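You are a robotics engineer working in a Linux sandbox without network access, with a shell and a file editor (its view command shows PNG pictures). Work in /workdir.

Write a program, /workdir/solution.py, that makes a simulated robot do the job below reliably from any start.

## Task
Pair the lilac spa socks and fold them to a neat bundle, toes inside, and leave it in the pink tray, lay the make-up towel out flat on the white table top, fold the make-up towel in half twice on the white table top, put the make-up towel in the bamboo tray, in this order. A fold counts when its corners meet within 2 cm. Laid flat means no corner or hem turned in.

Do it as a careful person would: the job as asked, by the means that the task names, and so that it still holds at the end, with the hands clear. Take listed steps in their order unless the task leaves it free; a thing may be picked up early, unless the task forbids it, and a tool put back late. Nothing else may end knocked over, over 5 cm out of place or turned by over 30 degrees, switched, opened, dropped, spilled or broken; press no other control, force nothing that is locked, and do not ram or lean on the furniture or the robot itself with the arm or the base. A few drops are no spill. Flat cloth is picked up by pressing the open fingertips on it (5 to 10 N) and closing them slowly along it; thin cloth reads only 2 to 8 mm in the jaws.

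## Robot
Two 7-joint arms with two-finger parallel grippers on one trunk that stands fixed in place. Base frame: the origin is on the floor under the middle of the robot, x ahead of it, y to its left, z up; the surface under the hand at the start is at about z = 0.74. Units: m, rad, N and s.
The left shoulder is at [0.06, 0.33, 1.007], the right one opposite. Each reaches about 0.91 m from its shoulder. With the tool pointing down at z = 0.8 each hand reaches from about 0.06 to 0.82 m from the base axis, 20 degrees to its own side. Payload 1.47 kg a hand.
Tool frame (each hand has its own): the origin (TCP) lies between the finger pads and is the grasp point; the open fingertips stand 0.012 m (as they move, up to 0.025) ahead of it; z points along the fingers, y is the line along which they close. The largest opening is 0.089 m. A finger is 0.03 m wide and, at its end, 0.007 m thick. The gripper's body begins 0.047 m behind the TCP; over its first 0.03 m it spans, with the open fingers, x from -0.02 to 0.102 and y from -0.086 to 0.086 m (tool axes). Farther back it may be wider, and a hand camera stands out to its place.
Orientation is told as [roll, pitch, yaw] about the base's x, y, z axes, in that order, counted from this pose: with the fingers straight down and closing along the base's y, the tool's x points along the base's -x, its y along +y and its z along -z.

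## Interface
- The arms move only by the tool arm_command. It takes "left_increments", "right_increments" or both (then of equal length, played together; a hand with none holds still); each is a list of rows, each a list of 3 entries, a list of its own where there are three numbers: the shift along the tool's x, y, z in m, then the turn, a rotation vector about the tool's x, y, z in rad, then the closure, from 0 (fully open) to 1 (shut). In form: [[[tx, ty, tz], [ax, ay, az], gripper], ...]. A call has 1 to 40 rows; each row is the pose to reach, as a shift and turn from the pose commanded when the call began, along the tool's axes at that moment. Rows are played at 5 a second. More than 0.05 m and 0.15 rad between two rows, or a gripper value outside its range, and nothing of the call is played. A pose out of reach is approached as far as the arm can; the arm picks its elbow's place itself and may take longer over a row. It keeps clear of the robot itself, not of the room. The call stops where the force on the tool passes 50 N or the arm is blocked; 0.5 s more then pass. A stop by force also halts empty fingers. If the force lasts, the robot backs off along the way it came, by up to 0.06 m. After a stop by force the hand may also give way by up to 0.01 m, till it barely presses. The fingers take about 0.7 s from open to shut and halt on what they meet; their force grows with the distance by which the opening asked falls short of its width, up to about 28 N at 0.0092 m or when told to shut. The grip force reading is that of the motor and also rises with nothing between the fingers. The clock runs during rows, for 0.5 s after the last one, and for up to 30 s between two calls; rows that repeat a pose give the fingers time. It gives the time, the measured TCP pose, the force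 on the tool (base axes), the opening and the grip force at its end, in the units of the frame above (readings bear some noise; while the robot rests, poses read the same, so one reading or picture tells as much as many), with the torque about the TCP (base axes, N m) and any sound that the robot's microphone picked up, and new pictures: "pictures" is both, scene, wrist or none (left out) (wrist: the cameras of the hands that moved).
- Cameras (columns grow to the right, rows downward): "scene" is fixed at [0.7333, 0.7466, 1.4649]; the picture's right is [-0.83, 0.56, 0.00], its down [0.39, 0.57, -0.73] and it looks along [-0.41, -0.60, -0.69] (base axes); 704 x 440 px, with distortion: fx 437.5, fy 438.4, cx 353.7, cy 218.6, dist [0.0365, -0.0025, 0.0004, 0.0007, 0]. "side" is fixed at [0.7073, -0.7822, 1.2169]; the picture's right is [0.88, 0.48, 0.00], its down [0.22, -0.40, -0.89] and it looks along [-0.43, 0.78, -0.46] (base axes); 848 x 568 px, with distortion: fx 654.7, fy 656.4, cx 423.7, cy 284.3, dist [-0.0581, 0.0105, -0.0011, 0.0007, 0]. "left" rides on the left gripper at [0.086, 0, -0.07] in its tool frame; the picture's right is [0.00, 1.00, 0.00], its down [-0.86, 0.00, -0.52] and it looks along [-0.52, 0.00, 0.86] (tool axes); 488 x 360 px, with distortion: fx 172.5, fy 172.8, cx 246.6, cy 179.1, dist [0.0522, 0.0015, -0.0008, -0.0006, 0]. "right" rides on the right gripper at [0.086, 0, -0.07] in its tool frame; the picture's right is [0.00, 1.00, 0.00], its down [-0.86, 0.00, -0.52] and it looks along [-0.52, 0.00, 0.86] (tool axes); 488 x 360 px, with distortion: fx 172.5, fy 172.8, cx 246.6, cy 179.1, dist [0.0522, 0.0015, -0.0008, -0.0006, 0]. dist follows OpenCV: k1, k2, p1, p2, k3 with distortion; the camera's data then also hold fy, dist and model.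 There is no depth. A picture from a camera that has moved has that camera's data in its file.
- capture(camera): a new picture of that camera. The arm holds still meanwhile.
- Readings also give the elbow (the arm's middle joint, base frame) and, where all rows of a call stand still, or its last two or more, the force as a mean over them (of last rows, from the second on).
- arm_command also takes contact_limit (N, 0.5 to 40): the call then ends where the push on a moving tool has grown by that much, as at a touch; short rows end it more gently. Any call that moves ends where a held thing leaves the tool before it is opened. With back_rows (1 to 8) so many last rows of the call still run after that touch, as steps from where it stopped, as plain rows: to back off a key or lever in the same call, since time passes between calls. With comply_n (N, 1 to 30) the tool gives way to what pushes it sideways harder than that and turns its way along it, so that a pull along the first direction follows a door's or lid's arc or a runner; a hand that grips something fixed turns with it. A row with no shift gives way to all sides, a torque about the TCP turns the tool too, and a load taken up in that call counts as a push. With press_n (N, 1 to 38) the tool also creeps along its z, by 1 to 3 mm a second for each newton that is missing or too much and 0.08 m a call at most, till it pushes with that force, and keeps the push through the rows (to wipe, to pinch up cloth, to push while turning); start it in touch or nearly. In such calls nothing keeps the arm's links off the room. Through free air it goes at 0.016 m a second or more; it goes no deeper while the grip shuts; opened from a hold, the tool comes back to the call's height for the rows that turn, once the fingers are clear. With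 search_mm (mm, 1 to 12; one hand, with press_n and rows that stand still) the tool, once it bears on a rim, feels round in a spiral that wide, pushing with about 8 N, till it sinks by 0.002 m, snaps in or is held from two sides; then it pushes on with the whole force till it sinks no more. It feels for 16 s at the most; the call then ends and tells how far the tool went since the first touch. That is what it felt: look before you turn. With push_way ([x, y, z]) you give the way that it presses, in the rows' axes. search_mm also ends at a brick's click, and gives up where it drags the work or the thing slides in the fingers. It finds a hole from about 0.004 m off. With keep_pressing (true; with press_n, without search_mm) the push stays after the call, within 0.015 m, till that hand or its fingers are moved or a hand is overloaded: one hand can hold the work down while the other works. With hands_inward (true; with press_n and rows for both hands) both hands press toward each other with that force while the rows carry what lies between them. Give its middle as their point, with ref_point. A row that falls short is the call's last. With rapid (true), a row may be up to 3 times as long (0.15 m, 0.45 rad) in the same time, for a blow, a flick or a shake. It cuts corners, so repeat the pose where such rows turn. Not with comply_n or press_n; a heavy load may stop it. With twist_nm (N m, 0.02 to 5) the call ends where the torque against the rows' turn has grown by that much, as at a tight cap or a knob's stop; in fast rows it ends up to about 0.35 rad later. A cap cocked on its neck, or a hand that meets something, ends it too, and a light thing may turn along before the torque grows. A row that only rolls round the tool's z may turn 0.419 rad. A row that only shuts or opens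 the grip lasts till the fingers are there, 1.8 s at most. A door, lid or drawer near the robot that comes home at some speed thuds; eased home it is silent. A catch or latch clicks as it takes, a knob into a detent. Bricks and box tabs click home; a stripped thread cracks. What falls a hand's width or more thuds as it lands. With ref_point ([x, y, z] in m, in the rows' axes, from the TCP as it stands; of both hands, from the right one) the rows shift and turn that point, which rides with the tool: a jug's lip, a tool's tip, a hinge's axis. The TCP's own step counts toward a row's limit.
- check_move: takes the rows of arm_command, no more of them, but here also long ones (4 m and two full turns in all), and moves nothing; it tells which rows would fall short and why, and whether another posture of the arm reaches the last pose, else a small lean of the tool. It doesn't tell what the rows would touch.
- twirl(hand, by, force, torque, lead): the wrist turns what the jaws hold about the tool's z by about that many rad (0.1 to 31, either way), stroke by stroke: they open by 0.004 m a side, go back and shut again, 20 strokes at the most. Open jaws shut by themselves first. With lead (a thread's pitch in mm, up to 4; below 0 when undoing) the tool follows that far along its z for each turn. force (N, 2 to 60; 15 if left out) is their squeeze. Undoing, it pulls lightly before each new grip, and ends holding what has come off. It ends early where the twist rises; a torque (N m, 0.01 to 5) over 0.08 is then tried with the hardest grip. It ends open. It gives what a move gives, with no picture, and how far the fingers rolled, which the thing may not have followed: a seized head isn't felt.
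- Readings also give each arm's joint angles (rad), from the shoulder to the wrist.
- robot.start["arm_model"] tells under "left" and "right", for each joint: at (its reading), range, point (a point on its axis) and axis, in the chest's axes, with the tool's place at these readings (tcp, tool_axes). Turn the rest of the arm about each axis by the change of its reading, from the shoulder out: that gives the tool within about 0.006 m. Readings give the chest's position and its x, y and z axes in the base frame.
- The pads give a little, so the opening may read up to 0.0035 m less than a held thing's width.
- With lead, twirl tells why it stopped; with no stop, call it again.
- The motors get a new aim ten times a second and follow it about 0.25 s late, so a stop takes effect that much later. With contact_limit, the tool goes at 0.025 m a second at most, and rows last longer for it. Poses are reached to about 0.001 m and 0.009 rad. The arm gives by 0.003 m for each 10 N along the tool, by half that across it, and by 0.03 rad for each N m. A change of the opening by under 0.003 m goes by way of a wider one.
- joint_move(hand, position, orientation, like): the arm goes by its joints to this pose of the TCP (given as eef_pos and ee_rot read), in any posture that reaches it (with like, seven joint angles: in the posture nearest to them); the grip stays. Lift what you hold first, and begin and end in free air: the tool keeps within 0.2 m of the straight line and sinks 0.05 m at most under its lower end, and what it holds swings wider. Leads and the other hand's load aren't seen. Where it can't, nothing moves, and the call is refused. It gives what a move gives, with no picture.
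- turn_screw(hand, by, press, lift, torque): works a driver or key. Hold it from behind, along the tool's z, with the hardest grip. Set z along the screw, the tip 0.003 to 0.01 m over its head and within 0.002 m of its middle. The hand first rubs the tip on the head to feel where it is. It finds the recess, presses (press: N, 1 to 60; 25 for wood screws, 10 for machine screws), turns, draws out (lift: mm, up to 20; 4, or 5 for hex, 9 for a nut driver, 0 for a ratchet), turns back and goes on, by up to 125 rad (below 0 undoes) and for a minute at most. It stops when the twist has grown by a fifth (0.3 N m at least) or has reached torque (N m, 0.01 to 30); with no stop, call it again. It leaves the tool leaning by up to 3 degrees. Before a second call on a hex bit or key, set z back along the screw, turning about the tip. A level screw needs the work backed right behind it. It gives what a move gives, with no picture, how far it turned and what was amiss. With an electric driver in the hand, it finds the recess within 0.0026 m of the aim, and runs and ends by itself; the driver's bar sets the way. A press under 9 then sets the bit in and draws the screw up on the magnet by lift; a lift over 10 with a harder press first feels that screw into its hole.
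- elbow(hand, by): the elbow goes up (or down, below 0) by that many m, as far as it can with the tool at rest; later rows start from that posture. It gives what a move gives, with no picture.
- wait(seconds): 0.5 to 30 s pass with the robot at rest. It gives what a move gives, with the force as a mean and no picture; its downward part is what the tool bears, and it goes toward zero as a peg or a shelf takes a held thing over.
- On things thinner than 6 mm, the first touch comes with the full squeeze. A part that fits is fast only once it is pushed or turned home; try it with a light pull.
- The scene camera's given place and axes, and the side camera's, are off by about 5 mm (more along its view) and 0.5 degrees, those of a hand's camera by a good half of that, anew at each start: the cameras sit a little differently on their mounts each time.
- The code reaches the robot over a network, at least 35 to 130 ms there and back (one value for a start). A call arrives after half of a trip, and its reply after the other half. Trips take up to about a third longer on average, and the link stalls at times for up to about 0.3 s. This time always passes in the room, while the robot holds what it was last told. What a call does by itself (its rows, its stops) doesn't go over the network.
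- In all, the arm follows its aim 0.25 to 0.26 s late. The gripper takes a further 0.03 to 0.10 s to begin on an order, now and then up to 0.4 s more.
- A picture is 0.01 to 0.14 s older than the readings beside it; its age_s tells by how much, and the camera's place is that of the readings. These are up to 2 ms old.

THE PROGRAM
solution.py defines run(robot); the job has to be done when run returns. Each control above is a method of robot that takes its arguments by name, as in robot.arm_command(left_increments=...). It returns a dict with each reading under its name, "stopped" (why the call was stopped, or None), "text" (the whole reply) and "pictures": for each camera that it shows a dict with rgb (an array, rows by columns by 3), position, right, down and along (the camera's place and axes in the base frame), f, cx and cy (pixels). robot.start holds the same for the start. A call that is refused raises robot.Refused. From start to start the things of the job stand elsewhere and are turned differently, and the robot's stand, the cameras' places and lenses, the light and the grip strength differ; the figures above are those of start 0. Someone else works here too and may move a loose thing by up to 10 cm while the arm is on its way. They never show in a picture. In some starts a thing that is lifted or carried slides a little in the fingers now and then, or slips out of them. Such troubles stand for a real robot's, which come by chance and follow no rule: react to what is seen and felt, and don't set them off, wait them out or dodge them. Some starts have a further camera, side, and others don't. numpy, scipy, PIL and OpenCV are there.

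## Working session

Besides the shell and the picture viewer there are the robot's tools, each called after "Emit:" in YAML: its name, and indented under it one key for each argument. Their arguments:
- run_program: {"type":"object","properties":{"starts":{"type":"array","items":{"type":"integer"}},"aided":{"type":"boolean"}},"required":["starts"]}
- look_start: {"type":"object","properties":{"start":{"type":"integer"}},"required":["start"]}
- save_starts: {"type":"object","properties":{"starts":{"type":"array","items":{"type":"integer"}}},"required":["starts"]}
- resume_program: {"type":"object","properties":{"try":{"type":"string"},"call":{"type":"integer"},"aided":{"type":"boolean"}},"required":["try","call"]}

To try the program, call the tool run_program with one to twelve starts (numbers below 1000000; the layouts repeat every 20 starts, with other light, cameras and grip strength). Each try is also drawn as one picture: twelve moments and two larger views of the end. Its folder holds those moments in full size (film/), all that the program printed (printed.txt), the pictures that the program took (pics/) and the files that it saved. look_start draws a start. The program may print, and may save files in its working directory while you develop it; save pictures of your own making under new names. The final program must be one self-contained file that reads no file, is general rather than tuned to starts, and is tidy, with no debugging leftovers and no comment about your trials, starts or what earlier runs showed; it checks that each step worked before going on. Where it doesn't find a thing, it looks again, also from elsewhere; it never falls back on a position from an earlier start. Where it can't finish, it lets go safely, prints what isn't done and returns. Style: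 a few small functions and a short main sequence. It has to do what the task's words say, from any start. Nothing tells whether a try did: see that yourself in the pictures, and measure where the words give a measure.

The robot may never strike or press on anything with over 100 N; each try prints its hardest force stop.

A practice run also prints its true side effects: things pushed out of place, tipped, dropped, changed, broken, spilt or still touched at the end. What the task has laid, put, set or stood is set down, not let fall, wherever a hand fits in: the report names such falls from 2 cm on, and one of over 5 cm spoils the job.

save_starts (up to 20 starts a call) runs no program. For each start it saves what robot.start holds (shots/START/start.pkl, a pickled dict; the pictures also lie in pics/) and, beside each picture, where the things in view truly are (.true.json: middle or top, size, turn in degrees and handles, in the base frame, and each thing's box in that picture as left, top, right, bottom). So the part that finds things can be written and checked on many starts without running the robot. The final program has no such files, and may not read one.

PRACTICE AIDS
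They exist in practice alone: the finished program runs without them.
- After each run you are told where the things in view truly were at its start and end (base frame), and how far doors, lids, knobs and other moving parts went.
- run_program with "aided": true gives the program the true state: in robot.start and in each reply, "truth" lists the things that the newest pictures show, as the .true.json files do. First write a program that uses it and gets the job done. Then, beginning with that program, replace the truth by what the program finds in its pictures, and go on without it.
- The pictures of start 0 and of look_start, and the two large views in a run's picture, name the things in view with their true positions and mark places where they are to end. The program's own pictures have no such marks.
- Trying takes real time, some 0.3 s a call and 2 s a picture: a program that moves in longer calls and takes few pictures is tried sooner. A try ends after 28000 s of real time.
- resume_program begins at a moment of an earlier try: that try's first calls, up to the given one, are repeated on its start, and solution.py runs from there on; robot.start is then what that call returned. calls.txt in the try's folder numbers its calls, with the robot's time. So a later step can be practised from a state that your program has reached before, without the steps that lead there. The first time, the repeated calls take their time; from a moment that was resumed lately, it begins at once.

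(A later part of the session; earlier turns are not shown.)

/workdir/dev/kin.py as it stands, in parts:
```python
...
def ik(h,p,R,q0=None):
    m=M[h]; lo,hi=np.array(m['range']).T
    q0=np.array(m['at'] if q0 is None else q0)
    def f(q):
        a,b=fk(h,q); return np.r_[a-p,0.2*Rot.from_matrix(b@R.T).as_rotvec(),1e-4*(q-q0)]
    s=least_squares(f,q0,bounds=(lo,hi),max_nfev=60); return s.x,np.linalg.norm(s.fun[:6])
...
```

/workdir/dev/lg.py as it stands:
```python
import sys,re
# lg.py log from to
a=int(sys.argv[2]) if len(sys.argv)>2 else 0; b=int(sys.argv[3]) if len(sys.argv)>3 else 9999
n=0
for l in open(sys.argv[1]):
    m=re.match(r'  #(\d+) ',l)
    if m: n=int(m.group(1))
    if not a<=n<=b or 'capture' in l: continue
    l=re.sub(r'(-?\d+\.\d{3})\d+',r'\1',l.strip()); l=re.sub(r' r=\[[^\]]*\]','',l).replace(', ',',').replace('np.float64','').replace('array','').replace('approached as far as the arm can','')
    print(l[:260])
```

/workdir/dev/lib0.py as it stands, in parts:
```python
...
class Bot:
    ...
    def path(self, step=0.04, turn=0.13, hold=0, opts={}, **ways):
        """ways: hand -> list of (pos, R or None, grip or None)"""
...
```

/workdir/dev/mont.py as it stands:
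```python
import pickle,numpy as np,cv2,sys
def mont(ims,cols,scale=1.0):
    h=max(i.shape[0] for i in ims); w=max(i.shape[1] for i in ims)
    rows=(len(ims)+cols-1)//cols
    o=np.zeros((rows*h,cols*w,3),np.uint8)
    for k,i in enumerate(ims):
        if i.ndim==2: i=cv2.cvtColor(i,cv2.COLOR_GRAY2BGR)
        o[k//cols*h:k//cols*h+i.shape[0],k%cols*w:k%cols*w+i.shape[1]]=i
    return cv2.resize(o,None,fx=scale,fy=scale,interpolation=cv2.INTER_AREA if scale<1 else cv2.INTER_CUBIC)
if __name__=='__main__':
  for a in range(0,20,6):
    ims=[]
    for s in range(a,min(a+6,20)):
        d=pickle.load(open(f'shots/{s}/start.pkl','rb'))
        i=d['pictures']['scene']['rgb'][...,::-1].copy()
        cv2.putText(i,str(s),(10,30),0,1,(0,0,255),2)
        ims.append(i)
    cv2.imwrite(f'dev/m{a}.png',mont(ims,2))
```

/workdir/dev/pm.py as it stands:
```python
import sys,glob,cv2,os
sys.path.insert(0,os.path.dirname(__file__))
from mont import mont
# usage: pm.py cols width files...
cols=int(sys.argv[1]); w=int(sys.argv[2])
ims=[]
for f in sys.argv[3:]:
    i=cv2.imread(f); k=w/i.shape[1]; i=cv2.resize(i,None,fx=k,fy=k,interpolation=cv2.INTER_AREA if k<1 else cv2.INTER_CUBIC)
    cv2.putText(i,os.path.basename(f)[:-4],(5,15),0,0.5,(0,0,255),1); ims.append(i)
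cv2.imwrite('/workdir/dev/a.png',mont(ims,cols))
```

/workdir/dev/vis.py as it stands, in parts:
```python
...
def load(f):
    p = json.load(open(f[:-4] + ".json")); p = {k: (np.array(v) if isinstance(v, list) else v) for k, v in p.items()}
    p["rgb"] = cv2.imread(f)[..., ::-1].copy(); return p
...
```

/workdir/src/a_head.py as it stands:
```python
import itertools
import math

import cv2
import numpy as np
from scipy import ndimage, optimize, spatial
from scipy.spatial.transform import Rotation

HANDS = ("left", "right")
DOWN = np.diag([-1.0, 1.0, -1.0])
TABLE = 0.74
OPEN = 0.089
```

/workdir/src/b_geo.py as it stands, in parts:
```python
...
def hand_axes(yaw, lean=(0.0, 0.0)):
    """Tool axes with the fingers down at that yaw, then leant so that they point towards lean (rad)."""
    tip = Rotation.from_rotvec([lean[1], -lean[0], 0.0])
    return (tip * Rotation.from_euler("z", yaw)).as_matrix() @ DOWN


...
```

Emit:
run_program:
  starts: [0,3,7,28,32,34]
  aided: true

```text
start 0: the program ran to its end; ended at 170 s after 81 calls; force stops 0; side effects: none; picture: runs/008_start0/film.png
truly, at the start (base frame, m): pink tray top [0.316, 0.382, 0.746], turned -83.0 degrees; lilac spa sock middle [0.583, -0.013, 0.743]; lilac spa sock middle [0.325, 0.016, 0.743]; make-up towel middle [0.328, -0.29, 0.761]; white table top top [0.584, -0.1, 0.74], turned -90.0 degrees; bamboo tray top [0.569, 0.375, 0.746], turned -90.0 degrees; bamboo tray middle [0.569, 0.375, 0.757], turned -90.0 degrees; pink tray middle [0.316, 0.382, 0.757], turned -83.0 degrees
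truly, at the end (base frame, m): pink tray top [0.316, 0.382, 0.746], turned -83.0 degrees; lilac spa sock middle [0.287, 0.415, 0.767]; lilac spa sock middle [0.339, 0.392, 0.76]; make-up towel middle [0.371, -0.111, 0.746]; white table top top [0.584, -0.1, 0.74], turned -90.0 degrees; bamboo tray top [0.569, 0.375, 0.746], turned -90.0 degrees

start 3: the program ran to its end; ended at 127 s after 54 calls; force stops 0; side effects: none; picture: runs/008_start3/film.png
truly, at the start (base frame, m): pink tray top [0.361, 0.381, 0.746], turned -85.0 degrees; lilac spa sock middle [0.424, 0.012, 0.743]; lilac spa sock middle [0.634, 0.017, 0.743]; make-up towel middle [0.44, -0.282, 0.762]; white table top top [0.634, -0.1, 0.74], turned -90.0 degrees; bamboo tray top [0.619, 0.375, 0.746], turned -90.0 degrees; pink tray middle [0.361, 0.381, 0.757], turned -85.0 degrees; bamboo tray middle [0.619, 0.375, 0.757], turned -90.0 degrees
truly, at the end (base frame, m): pink tray top [0.361, 0.381, 0.746], turned -85.0 degrees; lilac spa sock middle [0.357, 0.397, 0.76]; lilac spa sock middle [0.357, 0.41, 0.78]; make-up towel middle [0.363, -0.117, 0.747]; white table top top [0.634, -0.1, 0.74], turned -90.0 degrees; bamboo tray top [0.619, 0.375, 0.746], turned -90.0 degrees

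start 7: the program ran to its end; ended at 122 s after 54 calls; force stops 0; side effects: none; picture: runs/008_start7/film.png
truly, at the start (base frame, m): pink tray top [0.372, 0.402, 0.746], turned -102.0 degrees; lilac spa sock middle [0.286, 0.047, 0.743]; lilac spa sock middle [0.564, 0.059, 0.743]; make-up towel middle [0.37, -0.296, 0.762]; white table top top [0.584, -0.1, 0.74], turned -90.0 degrees; bamboo tray top [0.77, 0.42, 0.746], turned 123.0 degrees; pink tray middle [0.372, 0.402, 0.757], turned -102.0 degrees
truly, at the end (base frame, m): pink tray top [0.372, 0.402, 0.746], turned -102.0 degrees; lilac spa sock middle [0.375, 0.396, 0.756]; lilac spa sock middle [0.386, 0.401, 0.78]; make-up towel middle [0.349, -0.103, 0.751]; white table top top [0.584, -0.1, 0.74], turned -90.0 degrees; bamboo tray top [0.77, 0.42, 0.746], turned 123.0 degrees

start 28: the program ran to its end; ended at 157 s after 81 calls; force stops 0; side effects: none; picture: runs/008_start28/film.png
truly, at the start (base frame, m): pink tray top [0.37, 0.374, 0.746], turned -96.0 degrees; lilac spa sock middle [0.324, 0.071, 0.743]; lilac spa sock middle [0.584, 0.1, 0.743]; make-up towel middle [0.362, -0.248, 0.761]; white table top top [0.584, -0.05, 0.74], turned -90.0 degrees; bamboo tray top [0.755, 0.486, 0.746], turned -91.0 degrees; green t-shirt middle [0.712, -0.49, 0.785]; folded blue t-shirt middle [0.388, -0.534, 0.769], turned -89.0 degrees; folded grey t-shirt middle [0.405, -0.529, 0.749], turned -91.0 degrees; pink tray middle [0.37, 0.374, 0.757], turned -96.0 degrees
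truly, at the end (base frame, m): pink tray top [0.37, 0.374, 0.746], turned -96.0 degrees; lilac spa sock middle [0.376, 0.366, 0.755]; lilac spa sock middle [0.371, 0.382, 0.776]; make-up towel middle [0.359, -0.048, 0.746]; white table top top [0.584, -0.05, 0.74], turned -90.0 degrees; bamboo tray top [0.755, 0.486, 0.746], turned -91.0 degrees

start 32: the program ran to its end; ended at 67 s after 24 calls; force stops 0; side effects: none; picture: runs/008_start32/film.png
truly, at the start (base frame, m): pink tray top [0.35, 0.409, 0.746], turned -90.0 degrees; lilac spa sock middle [0.424, 0.085, 0.743]; lilac spa sock middle [0.633, 0.06, 0.743]; make-up towel middle [0.413, -0.216, 0.761]; white table top top [0.634, -0.05, 0.74], turned -90.0 degrees; bamboo tray top [0.625, 0.433, 0.746], turned -92.0 degrees; bamboo tray middle [0.625, 0.433, 0.757], turned -92.0 degrees; pink tray middle [0.35, 0.409, 0.757], turned -90.0 degrees; folded blue t-shirt middle [0.438, -0.534, 0.769], turned -89.0 degrees; folded grey t-shirt middle [0.455, -0.529, 0.749], turned -91.0 degrees
truly, at the end (base frame, m): pink tray top [0.35, 0.409, 0.746], turned -90.0 degrees; lilac spa sock middle [0.352, 0.421, 0.758]; lilac spa sock middle [0.372, 0.432, 0.776]; make-up towel middle [0.411, -0.212, 0.76]; white table top top [0.634, -0.05, 0.74], turned -90.0 degrees; bamboo tray top [0.625, 0.433, 0.746], turned -92.0 degrees

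start 34: the program ran to its end; ended at 164 s after 81 calls; force stops 0; side effects: none; picture: runs/008_start34/film.png
truly, at the start (base frame, m): pink tray top [0.34, 0.474, 0.746], turned -106.0 degrees; lilac spa sock middle [0.283, 0.133, 0.743]; lilac spa sock middle [0.559, 0.155, 0.743]; make-up towel middle [0.373, -0.199, 0.762]; white table top top [0.584, 0.0, 0.74], turned -90.0 degrees; bamboo tray top [0.704, 0.654, 0.746], turned -81.0 degrees; pink tray middle [0.34, 0.474, 0.757], turned -106.0 degrees
truly, at the end (base frame, m): lilac spa sock middle [0.342, 0.471, 0.758]; lilac spa sock middle [0.341, 0.476, 0.782]; make-up towel middle [0.369, -0.016, 0.745]; white table top top [0.584, 0.0, 0.74], turned -90.0 degrees; bamboo tray top [0.704, 0.654, 0.746], turned -81.0 degrees
```

```bash
cd /workdir; for s in 0 3 7 28 34; do echo == $s; python3 dev/lg.py runs/008_start$s/log.txt 13| grep -E "LOOK|LOWEST|SPAN|left the|reach|stopped" | grep -v contact_limit | cut -c1-200; done; python3 dev/lg.py runs/008_start32/log.txt 12; cat > dev/sel.py <<'E'
import sys,re,glob,os
# sel.py dir pattern: list pictures
print(' '.join(sorted(glob.glob(sys.argv[1]+'/pics/*'+sys.argv[2]+'.png'))[1:]))
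E
python3 dev/pm.py 5 340 $(for s in 0 3 7 28 34; do python3 dev/sel.py runs/008_start$s scene; python3 dev/sel.py runs/008_start$s side; done)
```

```text
== 0
LOWEST 2979 len 0.395 tip [ 0.507 -0.032  1.066] slice [ 0.508 -0.032  1.084] [0.024 0.004 0.016]
LOWEST 39171 len 0.383 tip [0.497 0.017 1.078] slice [0.499 0.007 1.097] [0.036 0.08  0.016]
LOWEST 4906 len 0.543 tip [ 0.404      -0.031  0.918] slice [ 0.404 -0.031  0.936] [0.008 0.004 0.016]
LOWEST 58678 len 0.528 tip [ 0.397 -0.046  0.934] slice [ 0.399 -0.033   0.955] [0.02  0.084 0.016]
LOWEST 5243 len 0.492 tip [ 0.434 -0.032  0.970] slice [ 0.436      -0.032  0.989] [0.048 0.004 0.016]
LOWEST 64830 len 0.524 tip [ 0.435 -0.111  0.938] slice [ 0.437 -0.097  0.957] [0.036 0.14  0.016]
LOWEST 5151 len 0.555 tip [ 0.364  -0.030  0.907] slice [ 0.370 -0.031     0.925    ] [0.04  0.004 0.016]
LOWEST 69854 len 0.528 tip [ 0.367 -0.012   0.935] slice [ 0.379 -0.014   0.954] [0.056 0.208 0.016]
SPAN 0.554
LOOK 81 0.079 ((0.413,-0.111),(0.244,0.547),2.364) [([0.311,-0.389],52),([0.501,-0.197],99),([0.532,-0.016],107),([0.307,0.158],91)]
== 3
LOWEST 4897 len 0.439 tip [ 0.481 -0.032  1.022] slice [ 0.475 -0.032  1.040] [0.052 0.004 0.016]
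LOWEST 45121 len 0.451 tip [ 0.485 -0.112  1.011] slice [ 0.476 -0.103  1.029] [0.056 0.18  0.016]
LOWEST 6032 len 0.543 tip [ 0.405 -0.031  0.918] slice [ 0.402 -0.031  0.936] [0.044 0.004 0.016]
LOWEST 74149 len 0.535 tip [ 0.419 -0.061  0.927] slice [ 0.411 -0.052  0.946] [0.052 0.156 0.016]
SPAN 0.549
LOOK 54 0.078 ((0.403,-0.119),(0.255,0.523),3.509) [([0.296,-0.387],62),([0.505,-0.197],95),([0.526,-0.027],97),([0.288,0.135],90)]
== 7
LOWEST 4662 len 0.379 tip [ 0.417 -0.032  1.083] slice [ 0.433   -0.032  1.101   ] [0.064 0.004 0.016]
LOWEST 49647 len 0.375 tip [ 0.431 -0.008   1.087] slice [ 4.423e-01 -3.777e-04  1.106e+00] [0.052 0.144 0.016]
LOWEST 4016 len 0.512 tip [ 0.428 -0.031      0.950] slice [ 0.419 -0.031  0.968] [0.064 0.004 0.016]
LOWEST 62598 len 0.535 tip [0.431 0.007 0.927] slice [0.427 0.010  0.946] [0.044 0.176 0.016]
SPAN 0.552
LOOK 54 0.056 ((0.389,-0.100),(0.529,0.202),89.033) [([0.323,-0.364],88),([0.487,-0.238],100),([0.316,0.165],91),([0.285,-0.334],128)]
== 28
LOWEST 5294 len 0.387 tip [ 0.526  -0.032   1.074] slice [ 0.516 -0.031  1.093 ] [0.04  0.004 0.016]
LOWEST 54129 len 0.375 tip [0.511 0.021 1.087  ] slice [0.494 0.013 1.107] [0.048 0.192 0.016]
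LOWEST 6010 len 0.512 tip [ 0.430 -0.031      0.950] slice [ 0.416 -0.031  0.969] [0.084 0.004 0.016]
LOWEST 74234 len 0.528 tip [0.420 0.006 0.935] slice [0.415 0.015 0.954] [0.064 0.204 0.016]
LOWEST 4478 len 0.551 tip [ 0.410 -0.032  0.911] slice [ 0.411 -0.032  0.929] [0.028 0.004 0.016]
LOWEST 45890 len 0.528 tip [0.417 0.004 0.934] slice [ 0.419 -0.005  0.953] [0.02  0.076 0.016]
LOWEST 5345 len 0.535 tip [ 0.380 -0.031  0.927] slice [ 0.381 -0.031  0.944] [0.032 0.004 0.016]
LOWEST 68448 len 0.528 tip [ 0.377 -0.039  0.935] slice [ 0.376 -0.028  0.952  ] [0.04  0.112 0.016]
SPAN 0.543
LOOK 81 0.081 ((0.397,-0.043),(0.237,0.547),1.181) [([0.29,-0.32],56),([0.502,-0.137],106),([0.514,0.042],104),([0.292,0.227],98)]
== 34
LOWEST 3814 len 0.387 tip [ 0.472      -0.032  1.074] slice [ 0.481 -0.032   1.093] [0.064 0.004 0.016]
LOWEST 41478 len 0.375 tip [0.464 0.027 1.086] slice [0.475 0.018 1.105] [0.076 0.18  0.016]
LOWEST 4938 len 0.504 tip [ 0.417  -0.031  0.958] slice [ 0.416 -0.031  0.977] [0.044 0.004 0.016]
LOWEST 56170 len 0.524 tip [ 0.409 -0.008       0.939] slice [0.414 0.012  0.959] [0.044 0.188 0.016]
LOWEST 6096 len 0.5 tip [ 0.450 -0.032  0.962] slice [ 0.447 -0.032  0.982] [0.028 0.004 0.016]
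LOWEST 67735 len 0.532 tip [ 0.453 -0.103  0.931] slice [ 0.446 -0.116  0.951] [0.032 0.12  0.016]
LOWEST 5473 len 0.528 tip [ 0.404 -0.031  0.935] slice [ 0.408 -0.031  0.953] [0.052 0.004 0.016]
LOWEST 64470 len 0.535 tip [ 0.404 -0.028  0.927] slice [ 0.411 -0.014  0.946] [0.052 0.184 0.016]
SPAN 0.550
LOOK 81 0.080 ((0.406,-0.020),(0.548,0.234),89.739) [([0.298,-0.293],74),([0.512,-0.108],104),([0.524,0.067],106),([0.31,0.253],99)]
LOOK 12 0.031 ((0.406,-0.213),(0.208,0.202),57.724) [([0.363,-0.307],128),([0.437,-0.336],108),([0.5,-0.247],127),([0.508,-0.185],114),([0.485,-0.141],113),([0.293,-0.209],98)]
HANG
#13 [40.3|6] arm 21  L p=[0.435,0.145,1.159] F=[1.3,0.0,-0.9] w=0.088 g=0.0 R p=[0.370,-0.212,1.049] F=[0.3,0.0,-0.1] w=0.069 g=0.1
#14 [45.7|6] arm 24  L p=[0.450,0.189,1.160] F=[0.3,0.9,0.2] w=0.088 g=0.0 R p=[0.321,-0.203,0.820] F=[0.6,-1.0,0.4] w=0.050 g=0.0
#15 [48.2|5] arm 3 {'contact_limit': 6} R p=[0.323,-0.204,0.776] F=[0.1,0.5,0.6] w=0.050 g=0.4
#16 [49.6|4] arm 4 {'press_n': 6} R p=[0.323,-0.203,0.771] F=[1.0,-1.0,3.3] w=0.051 g=1.3
#17 [50.9|3] arm 4 {'press_n': 6} R p=[0.323,-0.203,0.771] F=[0.2,-0.6,5.8] w=0.051 g=1.2
#18 [52.9|6] arm 2 {'press_n': 6} R p=[0.323,-0.204,0.772] F=[-0.5,0.0,4.7] w=0.0 g=22.6
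#19 [54.0|3] arm 2  R p=[0.322,-0.204,0.785] F=[0.5,-0.4,0.8] w=0.0 g=22.7 stopped in row 2 (right hand): the held thing left the tool; the commanded pose is now the measured one
#20 [56.2|3] arm 7  R p=[0.322,-0.204,0.884] F=[-1.1,0.1,-0.4] w=0.03 g=0.1
#21 [61.5|6] arm 21  L p=[0.435,0.144,1.160] F=[-0.3,-0.2,0.3] w=0.088 g=0.1 R p=[0.370,-0.212,1.022] F=[0.3,0.4,0.4] w=0.059 g=0.1
#22 [66.3|5] arm 21  L p=[0.419,0.100,1.159] F=[0.5,0.9,0.4] w=0.088 g=0.1 R p=[0.419,-0.219,1.160] F=[-0.5,0.3,0.2] w=0.087 g=0.0
LOOK 24 0.033 ((0.409,-0.210),(0.207,0.220),46.548) [([0.361,-0.305],123),([0.436,-0.336],108),([0.501,-0.242],122),([0.508,-0.187],116),([0.486,-0.142],116),([0.282,-0.186],94)]
```

View /workdir/dev/a.png

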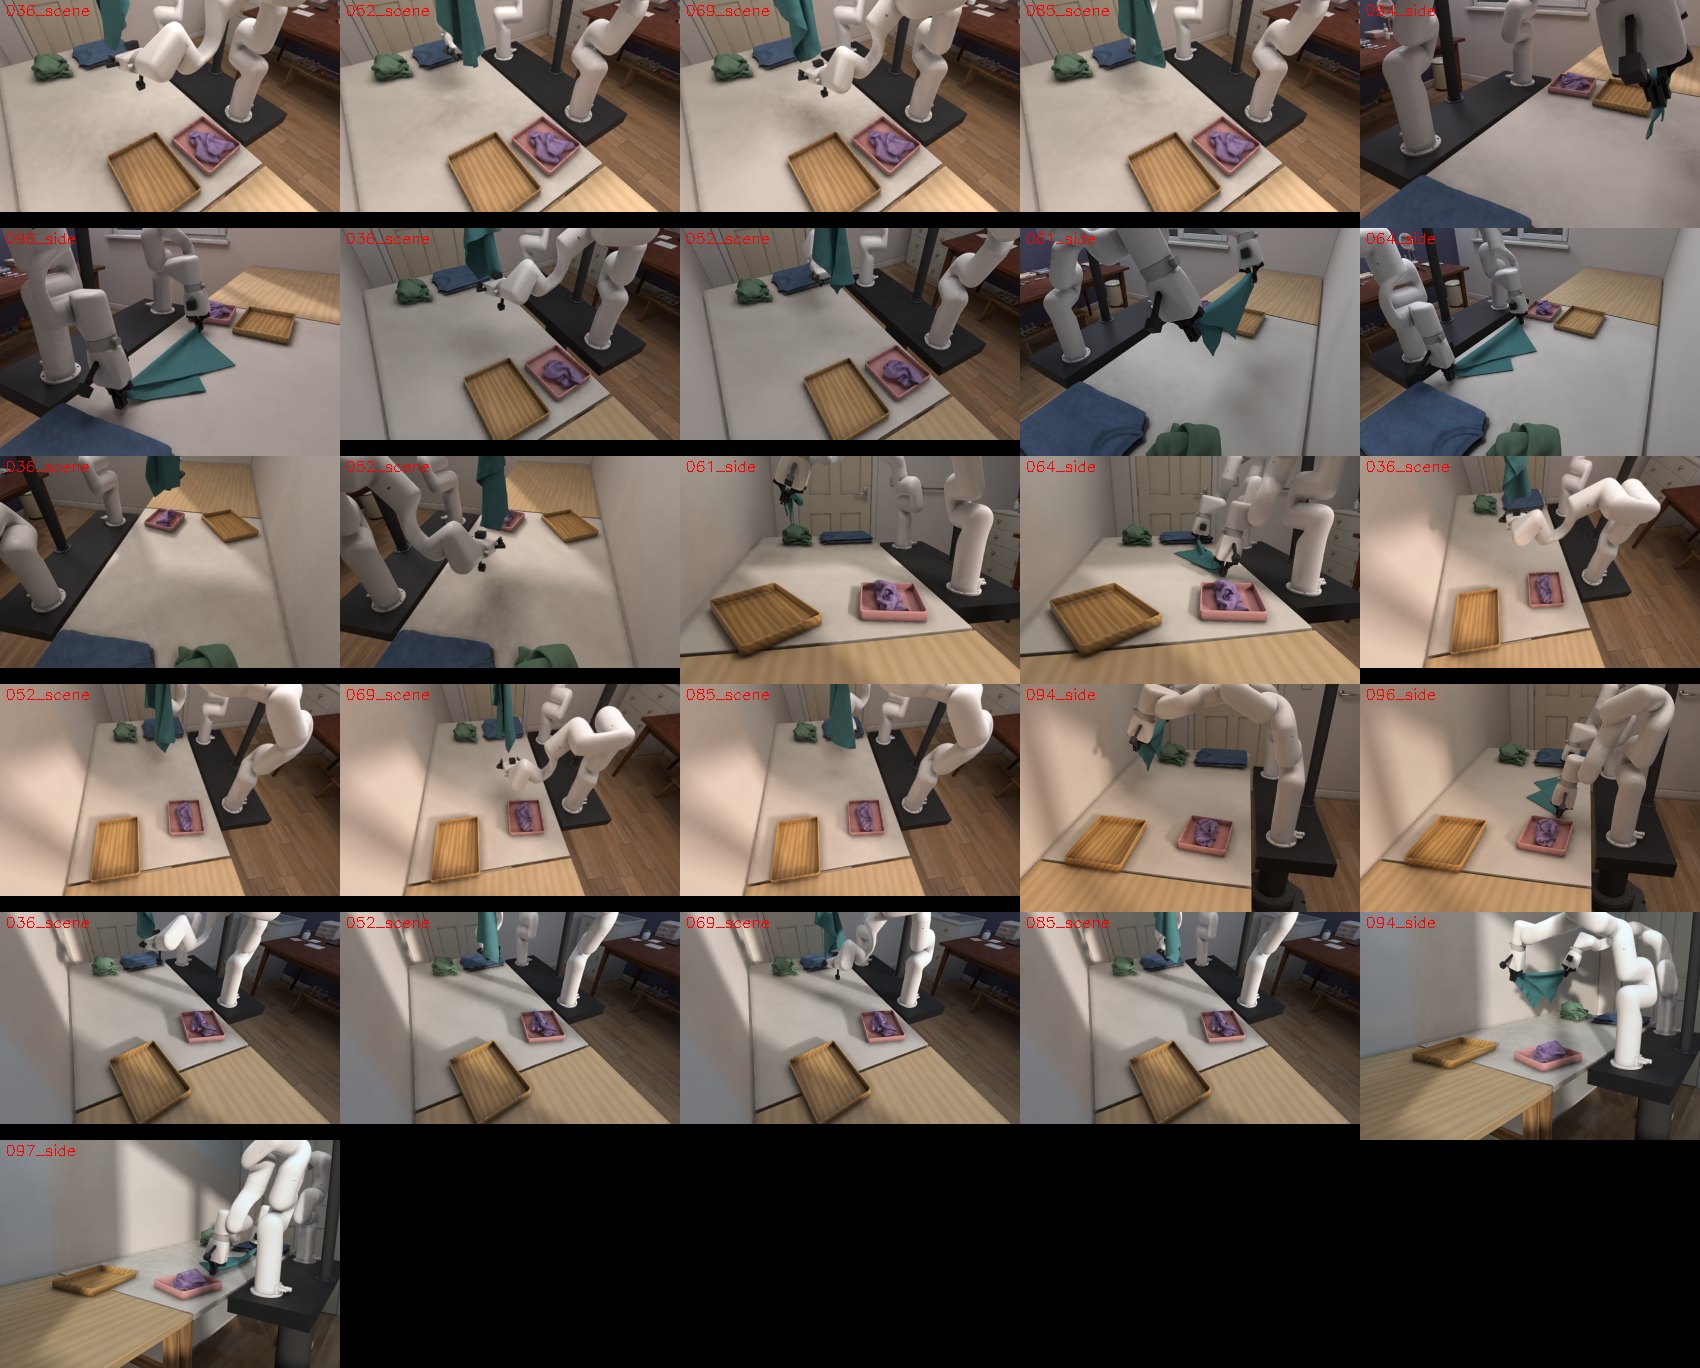

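```bash
cd /workdir; python3 dev/lg.py runs/008_start0/log.txt 13 50 | cut -c1-170; python3 dev/pm.py 5 340 runs/008_start0/pics/{031,033,038}_left.png runs/008_start0/pics/{047,049,054}_right.png runs/008_start0/pics/{064,066,071}_left.png runs/008_start0/pics/{080,082,087}_right.png runs/008_start7/pics/{047,049,054}_right.png $(for s in 0 3 7 28 34; do ls runs/008_start$s/pics/*right.png | tail -1; done)
```

```text
#13 [40.3|7] arm 21  L p=[0.436,0.144,1.160] F=[-0.1,-0.8,0.9] w=0.088 g=0.0 R p=[0.397,-0.229,1.050] F=[-0.2,0.1,1.0] w=0.070 g=0.0
#14 [45.7|7] arm 24  L p=[0.449,0.189,1.159] F=[-0.1,0.7,0.0] w=0.088 g=0.1 R p=[0.373,-0.238,0.819] F=[0.3,0.6,0.6] w=0.050 g=0.0
#15 [48.4|8] arm 3 {'contact_limit': 6} R p=[0.375,-0.238,0.781] F=[0.2,-0.4,3.1] w=0.050 g=0.0 stopped in row 3 (right hand): the force on the tool changed by as much as
#16 [49.8|5] arm 4 {'press_n': 6} R p=[0.376,-0.238,0.780] F=[-1.1,-0.8,5.2] w=0.050 g=0.8
#17 [52.6|12] arm 5 {'press_n': 6} R p=[0.376,-0.238,0.784] F=[-0.5,0.2,6.8] w=0.008 g=27.7
#18 [53.6|5] arm 2  R p=[0.376,-0.239,0.796] F=[0.2,0.0,0.5] w=0.007 g=26.5
#19 [58.3|17] arm 20  R p=[0.450,-0.028,1.458] F=[0.0,0.3,0.6] w=0.007 g=24.9
#20 [59.2|3] arm 1  L p=[0.450,0.190,1.159] F=[1.1,0.0,-0.4] w=0.088 g=0.2
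LOWEST 2979 len 0.395 tip [ 0.507 -0.032  1.066] slice [ 0.508 -0.032  1.084] [0.024 0.004 0.016]
#22 [61.0|5] arm 5  L p=[0.349,0.188,1.124] F=[0.0,-0.3,1.1] w=0.088 g=0.0
#24 [63.3|6] arm 7  L p=[0.552,0.191,1.124] F=[0.5,-0.8,-0.9] w=0.088 g=0.0
LOWEST 39171 len 0.383 tip [0.497 0.017 1.078] slice [0.499 0.007 1.097] [0.036 0.08  0.016]
#26 [65.6|6] arm 3  L p=[0.497,0.107,1.092] F=[0.1,-0.2,0.4] w=0.088 g=0.1
#28 [69.2|10] arm 8  L p=[0.498,0.002,1.093] F=[-0.2,0.1,0.5] w=0.002 g=27.9
#30 [73.8|18] arm 19  L p=[0.449,0.110,1.160] F=[-0.9,0.1,-0.5] w=0.002 g=27.4 R p=[0.452,-0.168,1.160] F=[0.9,0.4,-0.1] w=0.007 g=24.5
#31 [75.8|7] arm 4  R p=[0.448,-0.280,1.159] F=[-0.2,0.0,0.3] w=0.088 g=0.0
#32 [80.0|14] arm 18  L p=[0.447,-0.030,1.459] F=[0.4,-0.6,-0.2] w=0.002 g=28.0 R p=[0.450,-0.250,1.160] F=[-0.1,0.3,0.1] w=0.088 g=0.0
#33 [80.8|3] arm 1  R p=[0.449,-0.249,1.159] F=[0.0,0.5,-0.1] w=0.088 g=0.1
LOWEST 4906 len 0.543 tip [ 0.404      -0.031  0.918] slice [ 0.404 -0.031  0.936] [0.008 0.004 0.016]
#35 [83.1|6] arm 7  R p=[0.350,-0.245,0.975] F=[0.5,0.2,-0.2] w=0.088 g=0.1
#37 [85.5|5] arm 7  R p=[0.551,-0.253,0.977] F=[-0.3,0.1,0.4] w=0.088 g=0.0
LOWEST 58678 len 0.528 tip [ 0.397 -0.046  0.934] slice [ 0.399 -0.033   0.955] [0.02  0.084 0.016]
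#39 [88.0|6] arm 5  R p=[0.398,-0.134,0.948] F=[0.1,0.8,0.4] w=0.088 g=0.1
#41 [91.4|7] arm 8  R p=[0.399,-0.027,0.951] F=[0.4,-0.3,-0.8] w=0.002 g=27.7
#43 [95.8|15] arm 18  L p=[0.448,0.102,1.176] F=[-0.3,-0.5,-0.3] w=0.002 g=27.8 R p=[0.447,-0.165,1.148] F=[0.5,0.6,0.1] w=0.002 g=28.2
#44 [96.6|3] arm 1  L p=[0.449,0.109,1.16] F=[0.3,-0.4,-0.6] w=0.002 g=28.3 R p=[0.449,-0.169,1.159] F=[0.7,-0.5,0.3] w=0.002 g=27.7
#45 [99.8|7] arm 4  L p=[0.450,0.220,1.160] F=[0.1,0.5,-0.4] w=0.088 g=0.1
#46 [104.1|10] arm 18  L p=[0.452,0.19,1.16] F=[1.0,0.1,-0.1] w=0.088 g=0.1 R p=[0.449,-0.029,1.460] F=[0.9,0.0,-0.6] w=0.002 g=27.8
#47 [104.9|3] arm 1  L p=[0.449,0.189,1.160] F=[-1.2,-0.6,0.3] w=0.088 g=0.0
LOWEST 5243 len 0.492 tip [ 0.434 -0.032  0.970] slice [ 0.436      -0.032  0.989] [0.048 0.004 0.016]
#49 [107.8|6] arm 6  L p=[0.349,0.192,1.028] F=[-0.6,-0.2,-0.6] w=0.088 g=0.0[ WARN:0@0.048] global loadsave.cpp:275 findDecoder imread_('runs/008_start0/pics/049_right.png'): can't open/read file: check file path/integrity
Traceback (most recent call last):
  File "/workdir/dev/pm.py", line 8, in <module>
    i=cv2.imread(f); k=w/i.shape[1]; i=cv2.resize(i,None,fx=k,fy=k,interpolation=cv2.INTER_AREA if k<1 else cv2.INTER_CUBIC)
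                         ^^^^^^^
AttributeError: 'NoneType' object has no attribute 'shape'
```

View /workdir/dev/a.png

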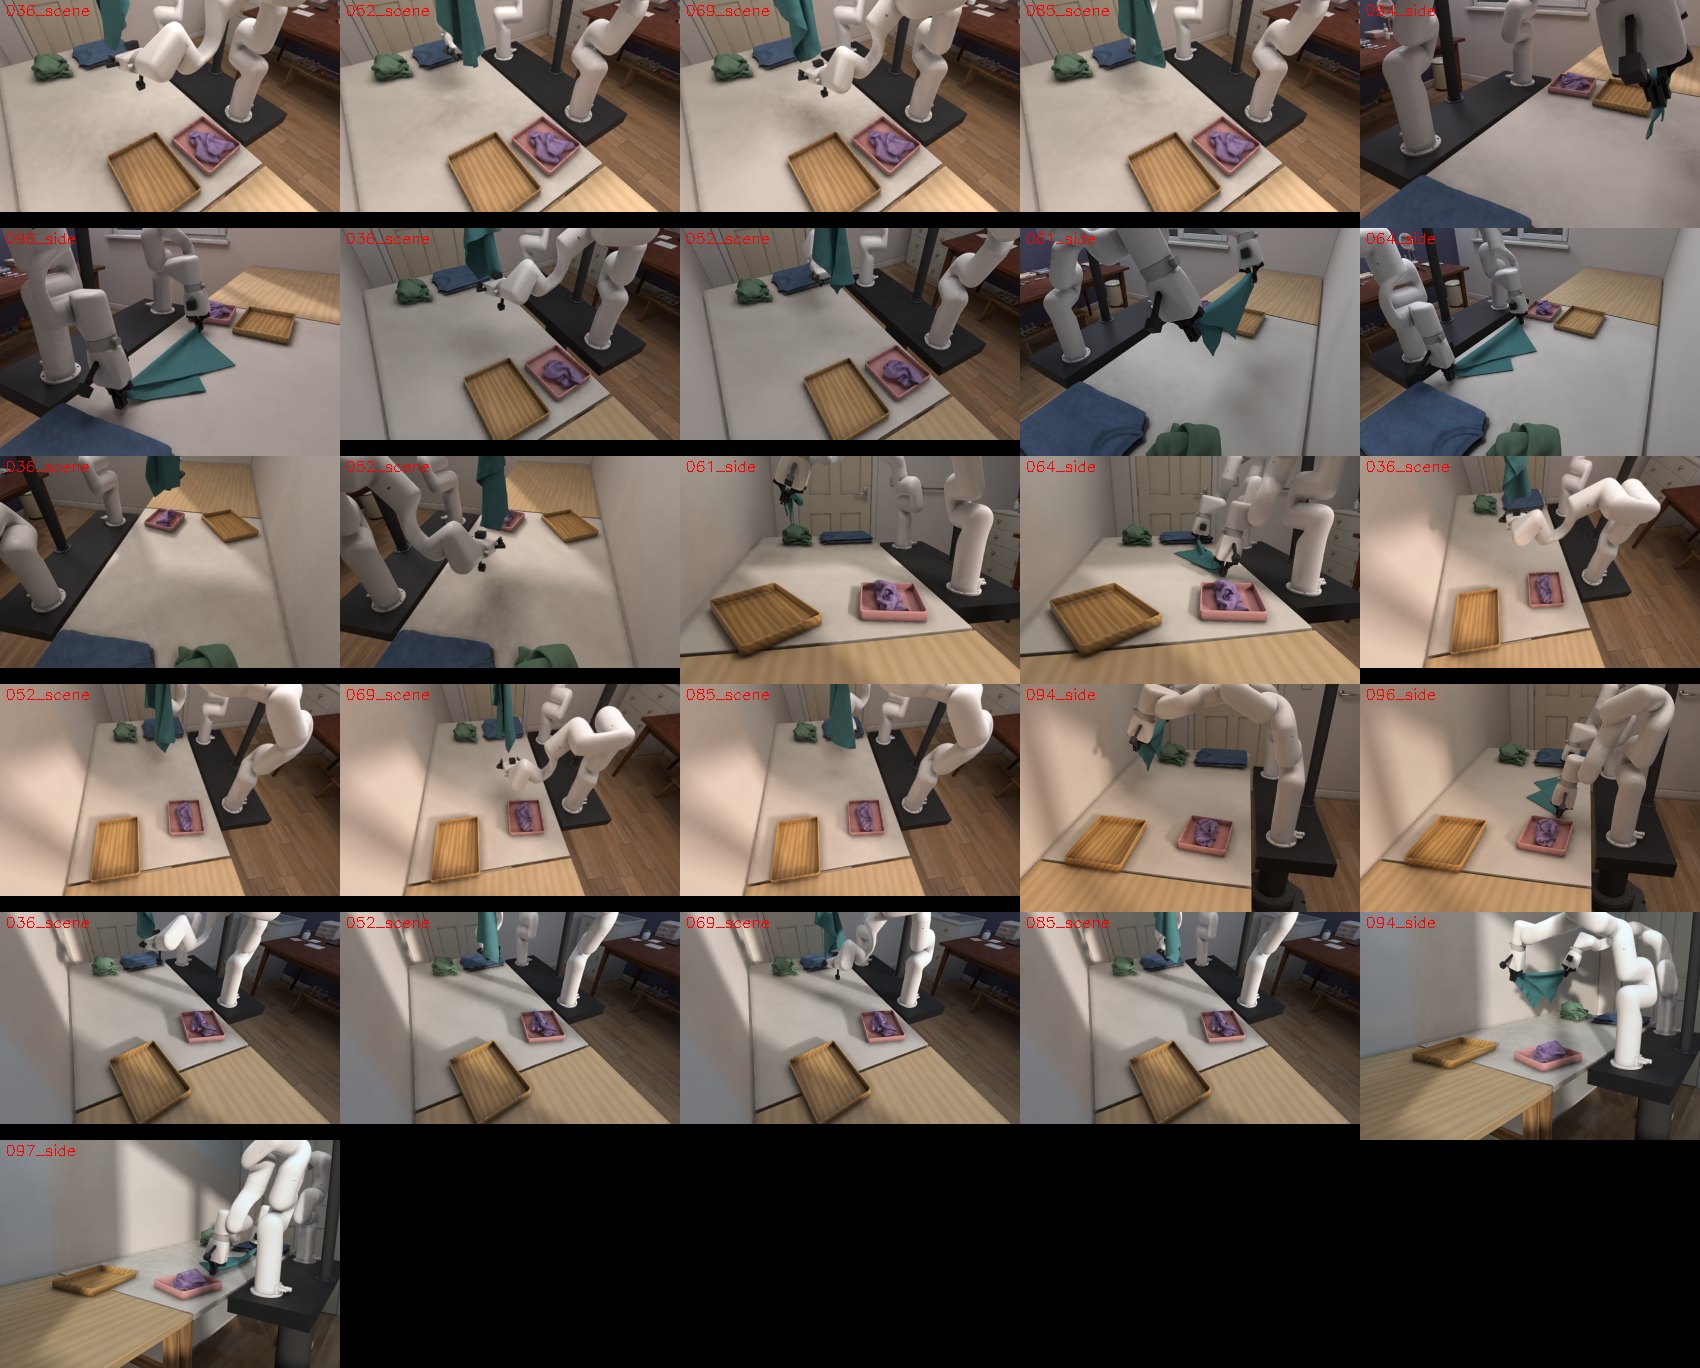

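```bash
cd /workdir; sed -i 's/^for f in sys.argv\[3:\]:/for f in [f for f in sys.argv[3:] if os.path.exists(f)]:/' dev/pm.py; python3 dev/pm.py 5 320 $(ls runs/008_start0/pics/*.png | grep -E "left|right" | sed -n '8,10p;12,14p;16,18p;20,22p') $(ls runs/008_start7/pics/*.png | grep -E "left|right" | sed -n '12,14p') $(for s in 0 3 7 28 34; do ls runs/008_start$s/pics/*right.png | tail -1; done)
```

```text
(no output)
```

View /workdir/dev/a.png

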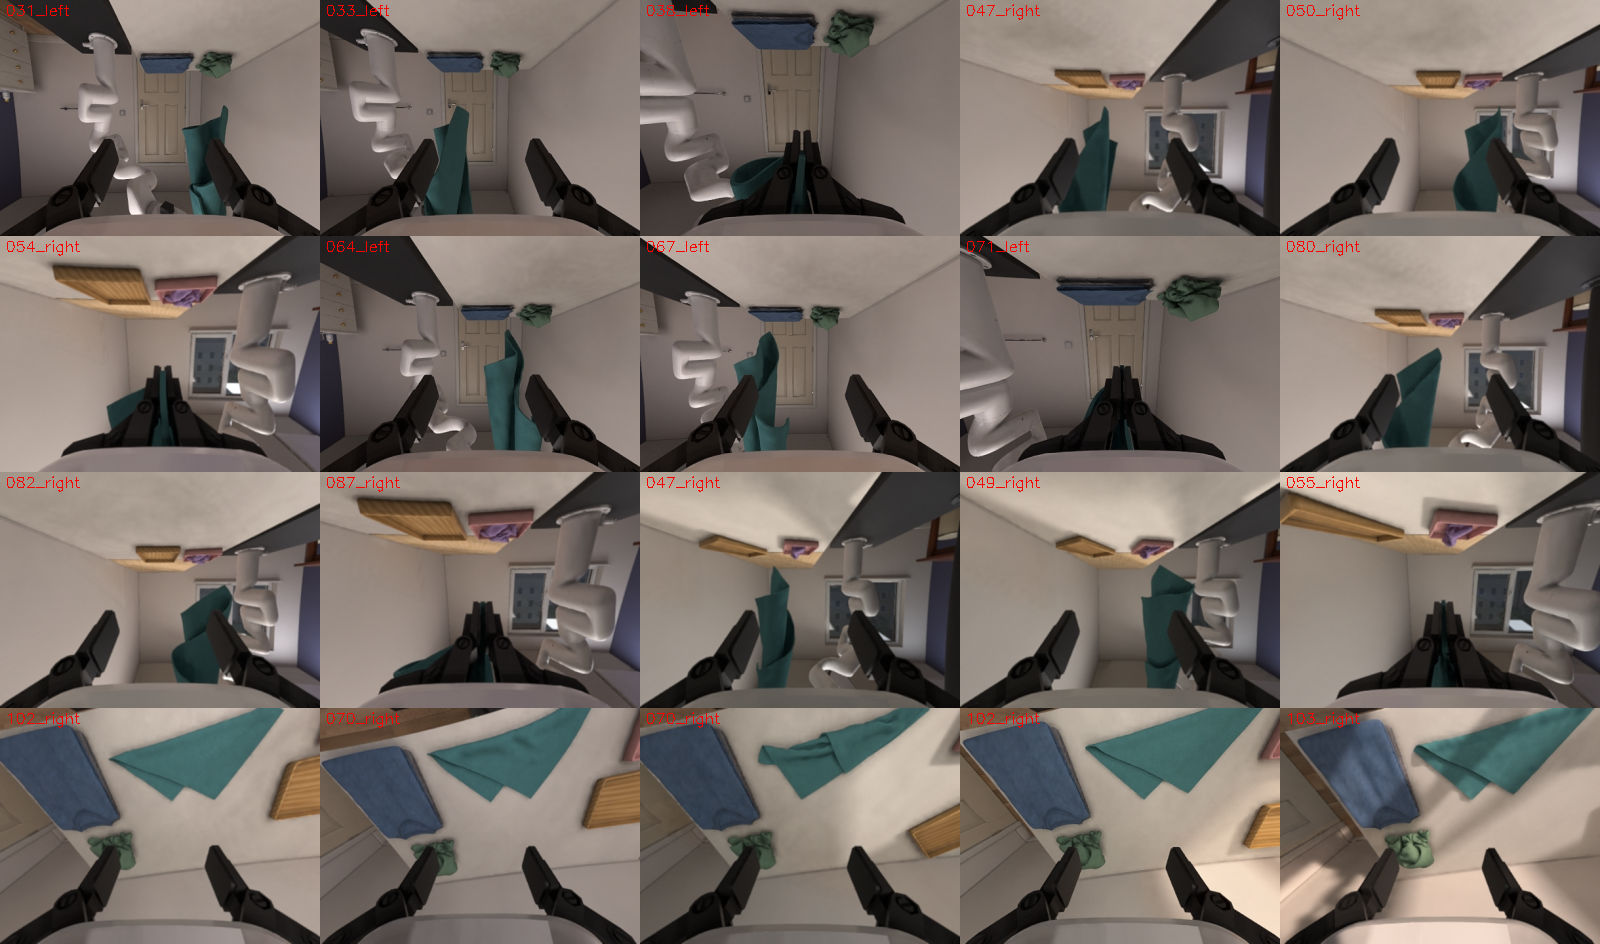

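```bash
cd /workdir; cat dev/e3.py; python3 - <<'E'
import json
for t in json.load(open('/workdir/shots/0/pics/000_scene.true.json')) if True else []: print(t if isinstance(t,dict) else t)
E
```

```text
def run(robot):
    A=Arms(Spy(robot))
    A.yaw={'left':0.,'right':0.}
    socks=sockfit(survey(A),2)
    mv,base=socks if socks[0].ankle[0]<0.35 else socks[::-1]
    def grips(s):
        a,b=local(s,(195,38)),local(s,(-66,169))
        n=across(unit(b-a)); n*=np.sign(n@(s.ankle-a))
        return a,b,n
    a,b,n=grips(mv); ta,tb,tn=grips(base)
    order=['left','right'] if a[1]>b[1] else ['right','left']
    src=dict(zip(order,(a,b))); dst=dict(zip(order,(ta,tb)))
    yaw={h:yaw_for(h,src[h],n,SIGN[h]*1.5) for h in HANDS}
    dy=wrap(heading(tb-ta)-heading(b-a))
    pinch(A,{h:(src[h]+0.006*n,yaw[h]) for h in HANDS})
    A.move({h:[Pose(at(src[h]+0.01*n,0.06)),Pose(at(src[h]+0.08*n,0.21))] for h in HANDS},0.15)
    A.move({h:[Pose(at(dst[h]+0.19*tn,0.21),yaw[h]+dy,0.4*tn),Pose(at(dst[h]+0.18*tn,0.17))] for h in HANDS},0.15)
    A.picture('side')
    A.move({h:[Pose(at(dst[h]+0.035*tn,0.045)),Pose(at(dst[h]-0.008*tn,0.036))] for h in HANDS},0.10)
    A.picture('side')
    A.move({h:[Pose(opening=0.02),Pose(at(dst[h]-0.03*tn,0.08))] for h in HANDS},0.1)
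    P=survey(A,0.45,1.05); A.picture('side')
    s=sockfit(P,1)[0]
    # toe fold
    fa=s.ankle+0.085*s.foot; fb=s.ankle+0.065*s.leg; u=unit(fb-fa)
    for end,inward,target,piv,top in ((s.toe,-s.foot,fa+0.115*u,fa,0.012),(s.cuff,-s.leg,fa+0.005*u,fb,0.025)):
        h='left' if end[1]>s.ankle[1] else 'right'
        y=yaw_for(h,end,inward,SIGN[h]*math.pi)
        o='left' if h=='right' else 'right'
        A.move({o:[Pose((0.35,0.3*SIGN[o],1.05))]})
        pinch(A,{h:(end+0.012*inward,y)},0.06,7,0.04)
        A.picture(h); A.picture('side')
        L=gap(end,piv); t=unit(target-piv)
        dy=wrap(heading(t)-heading(inward))
        A.move({h:[Pose(at(end+0.25*L*inward,0.025+0.55*L)),Pose(at(piv,0.025+0.85*L),y+dy/2)]},0.1)
        A.picture(h); A.picture('side')
        A.move({h:[Pose(at(piv+0.7*(target-piv),0.03+top+0.4*L),y+dy,-0.3*t),Pose(at(target+0.012*t,0.03+top),None,-0.5*t)]},0.1)
        A.picture('side')
        A.move({h:[Pose(opening=0.03),Pose(at(target+0.04*t,0.1))]},0.1)
        survey(A,0.45,1.05); A.picture('side')
time_s
things
```

```bash
cd /workdir; python3 - <<'E'
import json,glob,numpy as np,math
for s in range(20):
    T=[]
    for f in glob.glob(f'shots/{s}/pics/*.true.json'): T+=json.load(open(f))['things']
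    b=[t for t in T if t['name']=='bamboo tray'][0]; p=[t for t in T if t['name']=='pink tray'][0]
    c=np.array(b.get('top',b.get('centre'))[:2]); v=c-[0.06,0.33]; k=[k for k in b if 'turn' in k or 'yaw' in k][0]
    a=math.radians(b[k]); u=np.array([math.cos(a),math.sin(a)])
    print(s,c,b[k],b['size'],'r',round(np.linalg.norm(v),2),'ends',[round(float(np.linalg.norm(v+e*0.12*u)),2) for e in (1,-1)],'| pink',p.get('top',p.get('centre'))[:2],p[k],p['size'])
E
```

```text
0 [0.569 0.375] -90.0 [0.291, 0.211] r 0.51 ends [0.51, 0.54] | pink [0.316, 0.382] -83.0 [0.201, 0.181]
1 [0.772 0.425] -84.0 [0.291, 0.211] r 0.72 ends [0.72, 0.73] | pink [0.357, 0.403] -109.0 [0.201, 0.181]
2 [0.836 0.583] 107.0 [0.291, 0.211] r 0.82 ends [0.83, 0.82] | pink [0.41, 0.383] -92.0 [0.201, 0.181]
3 [0.619 0.375] -90.0 [0.291, 0.211] r 0.56 ends [0.56, 0.58] | pink [0.361, 0.381] -85.0 [0.201, 0.181]
4 [0.619 0.425] -90.0 [0.291, 0.211] r 0.57 ends [0.56, 0.6] | pink [0.379, 0.394] -92.0 [0.201, 0.181]
5 [0.574 0.326] -91.0 [0.291, 0.211] r 0.51 ends [0.53, 0.53] | pink [0.332, 0.287] -92.0 [0.201, 0.181]
6 [0.797 0.491] -117.0 [0.291, 0.211] r 0.75 ends [0.68, 0.84] | pink [0.354, 0.369] -76.0 [0.201, 0.181]
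7 [0.77 0.42] 123.0 [0.291, 0.211] r 0.72 ends [0.67, 0.78] | pink [0.372, 0.402] -102.0 [0.201, 0.181]
8 [0.755 0.486] -91.0 [0.291, 0.211] r 0.71 ends [0.69, 0.75] | pink [0.37, 0.374] -96.0 [0.201, 0.181]
9 [0.569 0.425] -90.0 [0.291, 0.211] r 0.52 ends [0.51, 0.55] | pink [0.319, 0.4] -87.0 [0.201, 0.181]
10 [0.619 0.475] -90.0 [0.291, 0.211] r 0.58 ends [0.56, 0.62] | pink [0.35, 0.438] -88.0 [0.201, 0.181]
11 [0.569 0.425] -90.0 [0.291, 0.211] r 0.52 ends [0.51, 0.55] | pink [0.315, 0.428] -95.0 [0.201, 0.181]
12 [0.625 0.433] -92.0 [0.291, 0.211] r 0.57 ends [0.56, 0.61] | pink [0.35, 0.409] -90.0 [0.201, 0.181]
13 [0.619 0.425] -90.0 [0.291, 0.211] r 0.57 ends [0.56, 0.6] | pink [0.371, 0.422] -86.0 [0.201, 0.181]
14 [0.704 0.654] -81.0 [0.291, 0.211] r 0.72 ends [0.69, 0.77] | pink [0.34, 0.474] -106.0 [0.201, 0.181]
15 [0.764 0.478] -105.0 [0.291, 0.211] r 0.72 ends [0.67, 0.78] | pink [0.32, 0.311] -92.0 [0.201, 0.181]
16 [0.578 0.378] -93.0 [0.291, 0.211] r 0.52 ends [0.52, 0.55] | pink [0.315, 0.375] -89.0 [0.201, 0.181]
17 [0.781 0.485] -16.0 [0.291, 0.211] r 0.74 ends [0.85, 0.63] | pink [0.384, 0.408] -78.0 [0.201, 0.181]
18 [0.577 0.383] -92.0 [0.291, 0.211] r 0.52 ends [0.52, 0.55] | pink [0.301, 0.375] -89.0 [0.201, 0.181]
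19 [0.813 0.493] 33.0 [0.291, 0.211] r 0.77 ends [0.88, 0.66] | pink [0.452, 0.338] -124.0 [0.201, 0.181]
```

```bash
cd /workdir; cat > dev/t_reach.py <<'E'
import sys; sys.path.insert(0,'dev')
exec(open('src/a_head.py').read()+open('src/b_geo.py').read()+open('src/e_arms.py').read())
import kin
def model(r,z,l):
    return math.hypot(r-0.27*math.sin(l)-0.076*math.cos(l), z-1.007+0.27*math.cos(l)-0.076*math.sin(l))
for z in (0.77,0.9,1.05,1.2,1.4):
    out=[]
    for l in (0,0.3,0.6,0.9,1.2):
        lo,hi=0.15,0.95; q=None
        for i in range(8):
            r=(lo+hi)/2; qq,e=kin.ik('left',np.array([0.06+r,0.33,z]),hand_axes(math.pi,(l,0)),[0,0.6,0,1.2,0,0.5,0])
            if e<0.001: lo=r
            else: hi=r
        out.append((round(lo,3),round(model(lo,z,l),3)))
    print(z,out)
E
python3 dev/t_reach.py
```

```text
0.77 [(0.725, 0.65), (0.794, 0.641), (0.847, 0.634), (0.872, 0.626), (0.869, 0.626)]
0.9 [(0.709, 0.654), (0.784, 0.645), (0.847, 0.636), (0.887, 0.629), (0.9, 0.626)]
1.05 [(0.656, 0.659), (0.741, 0.651), (0.819, 0.643), (0.875, 0.635), (0.903, 0.628)]
1.2 [(0.553, 0.665), (0.653, 0.659), (0.747, 0.649), (0.822, 0.639), (0.872, 0.632)]
1.4 [(0.191, 0.673), (0.378, 0.668), (0.541, 0.659), (0.669, 0.648), (0.759, 0.638)]
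```

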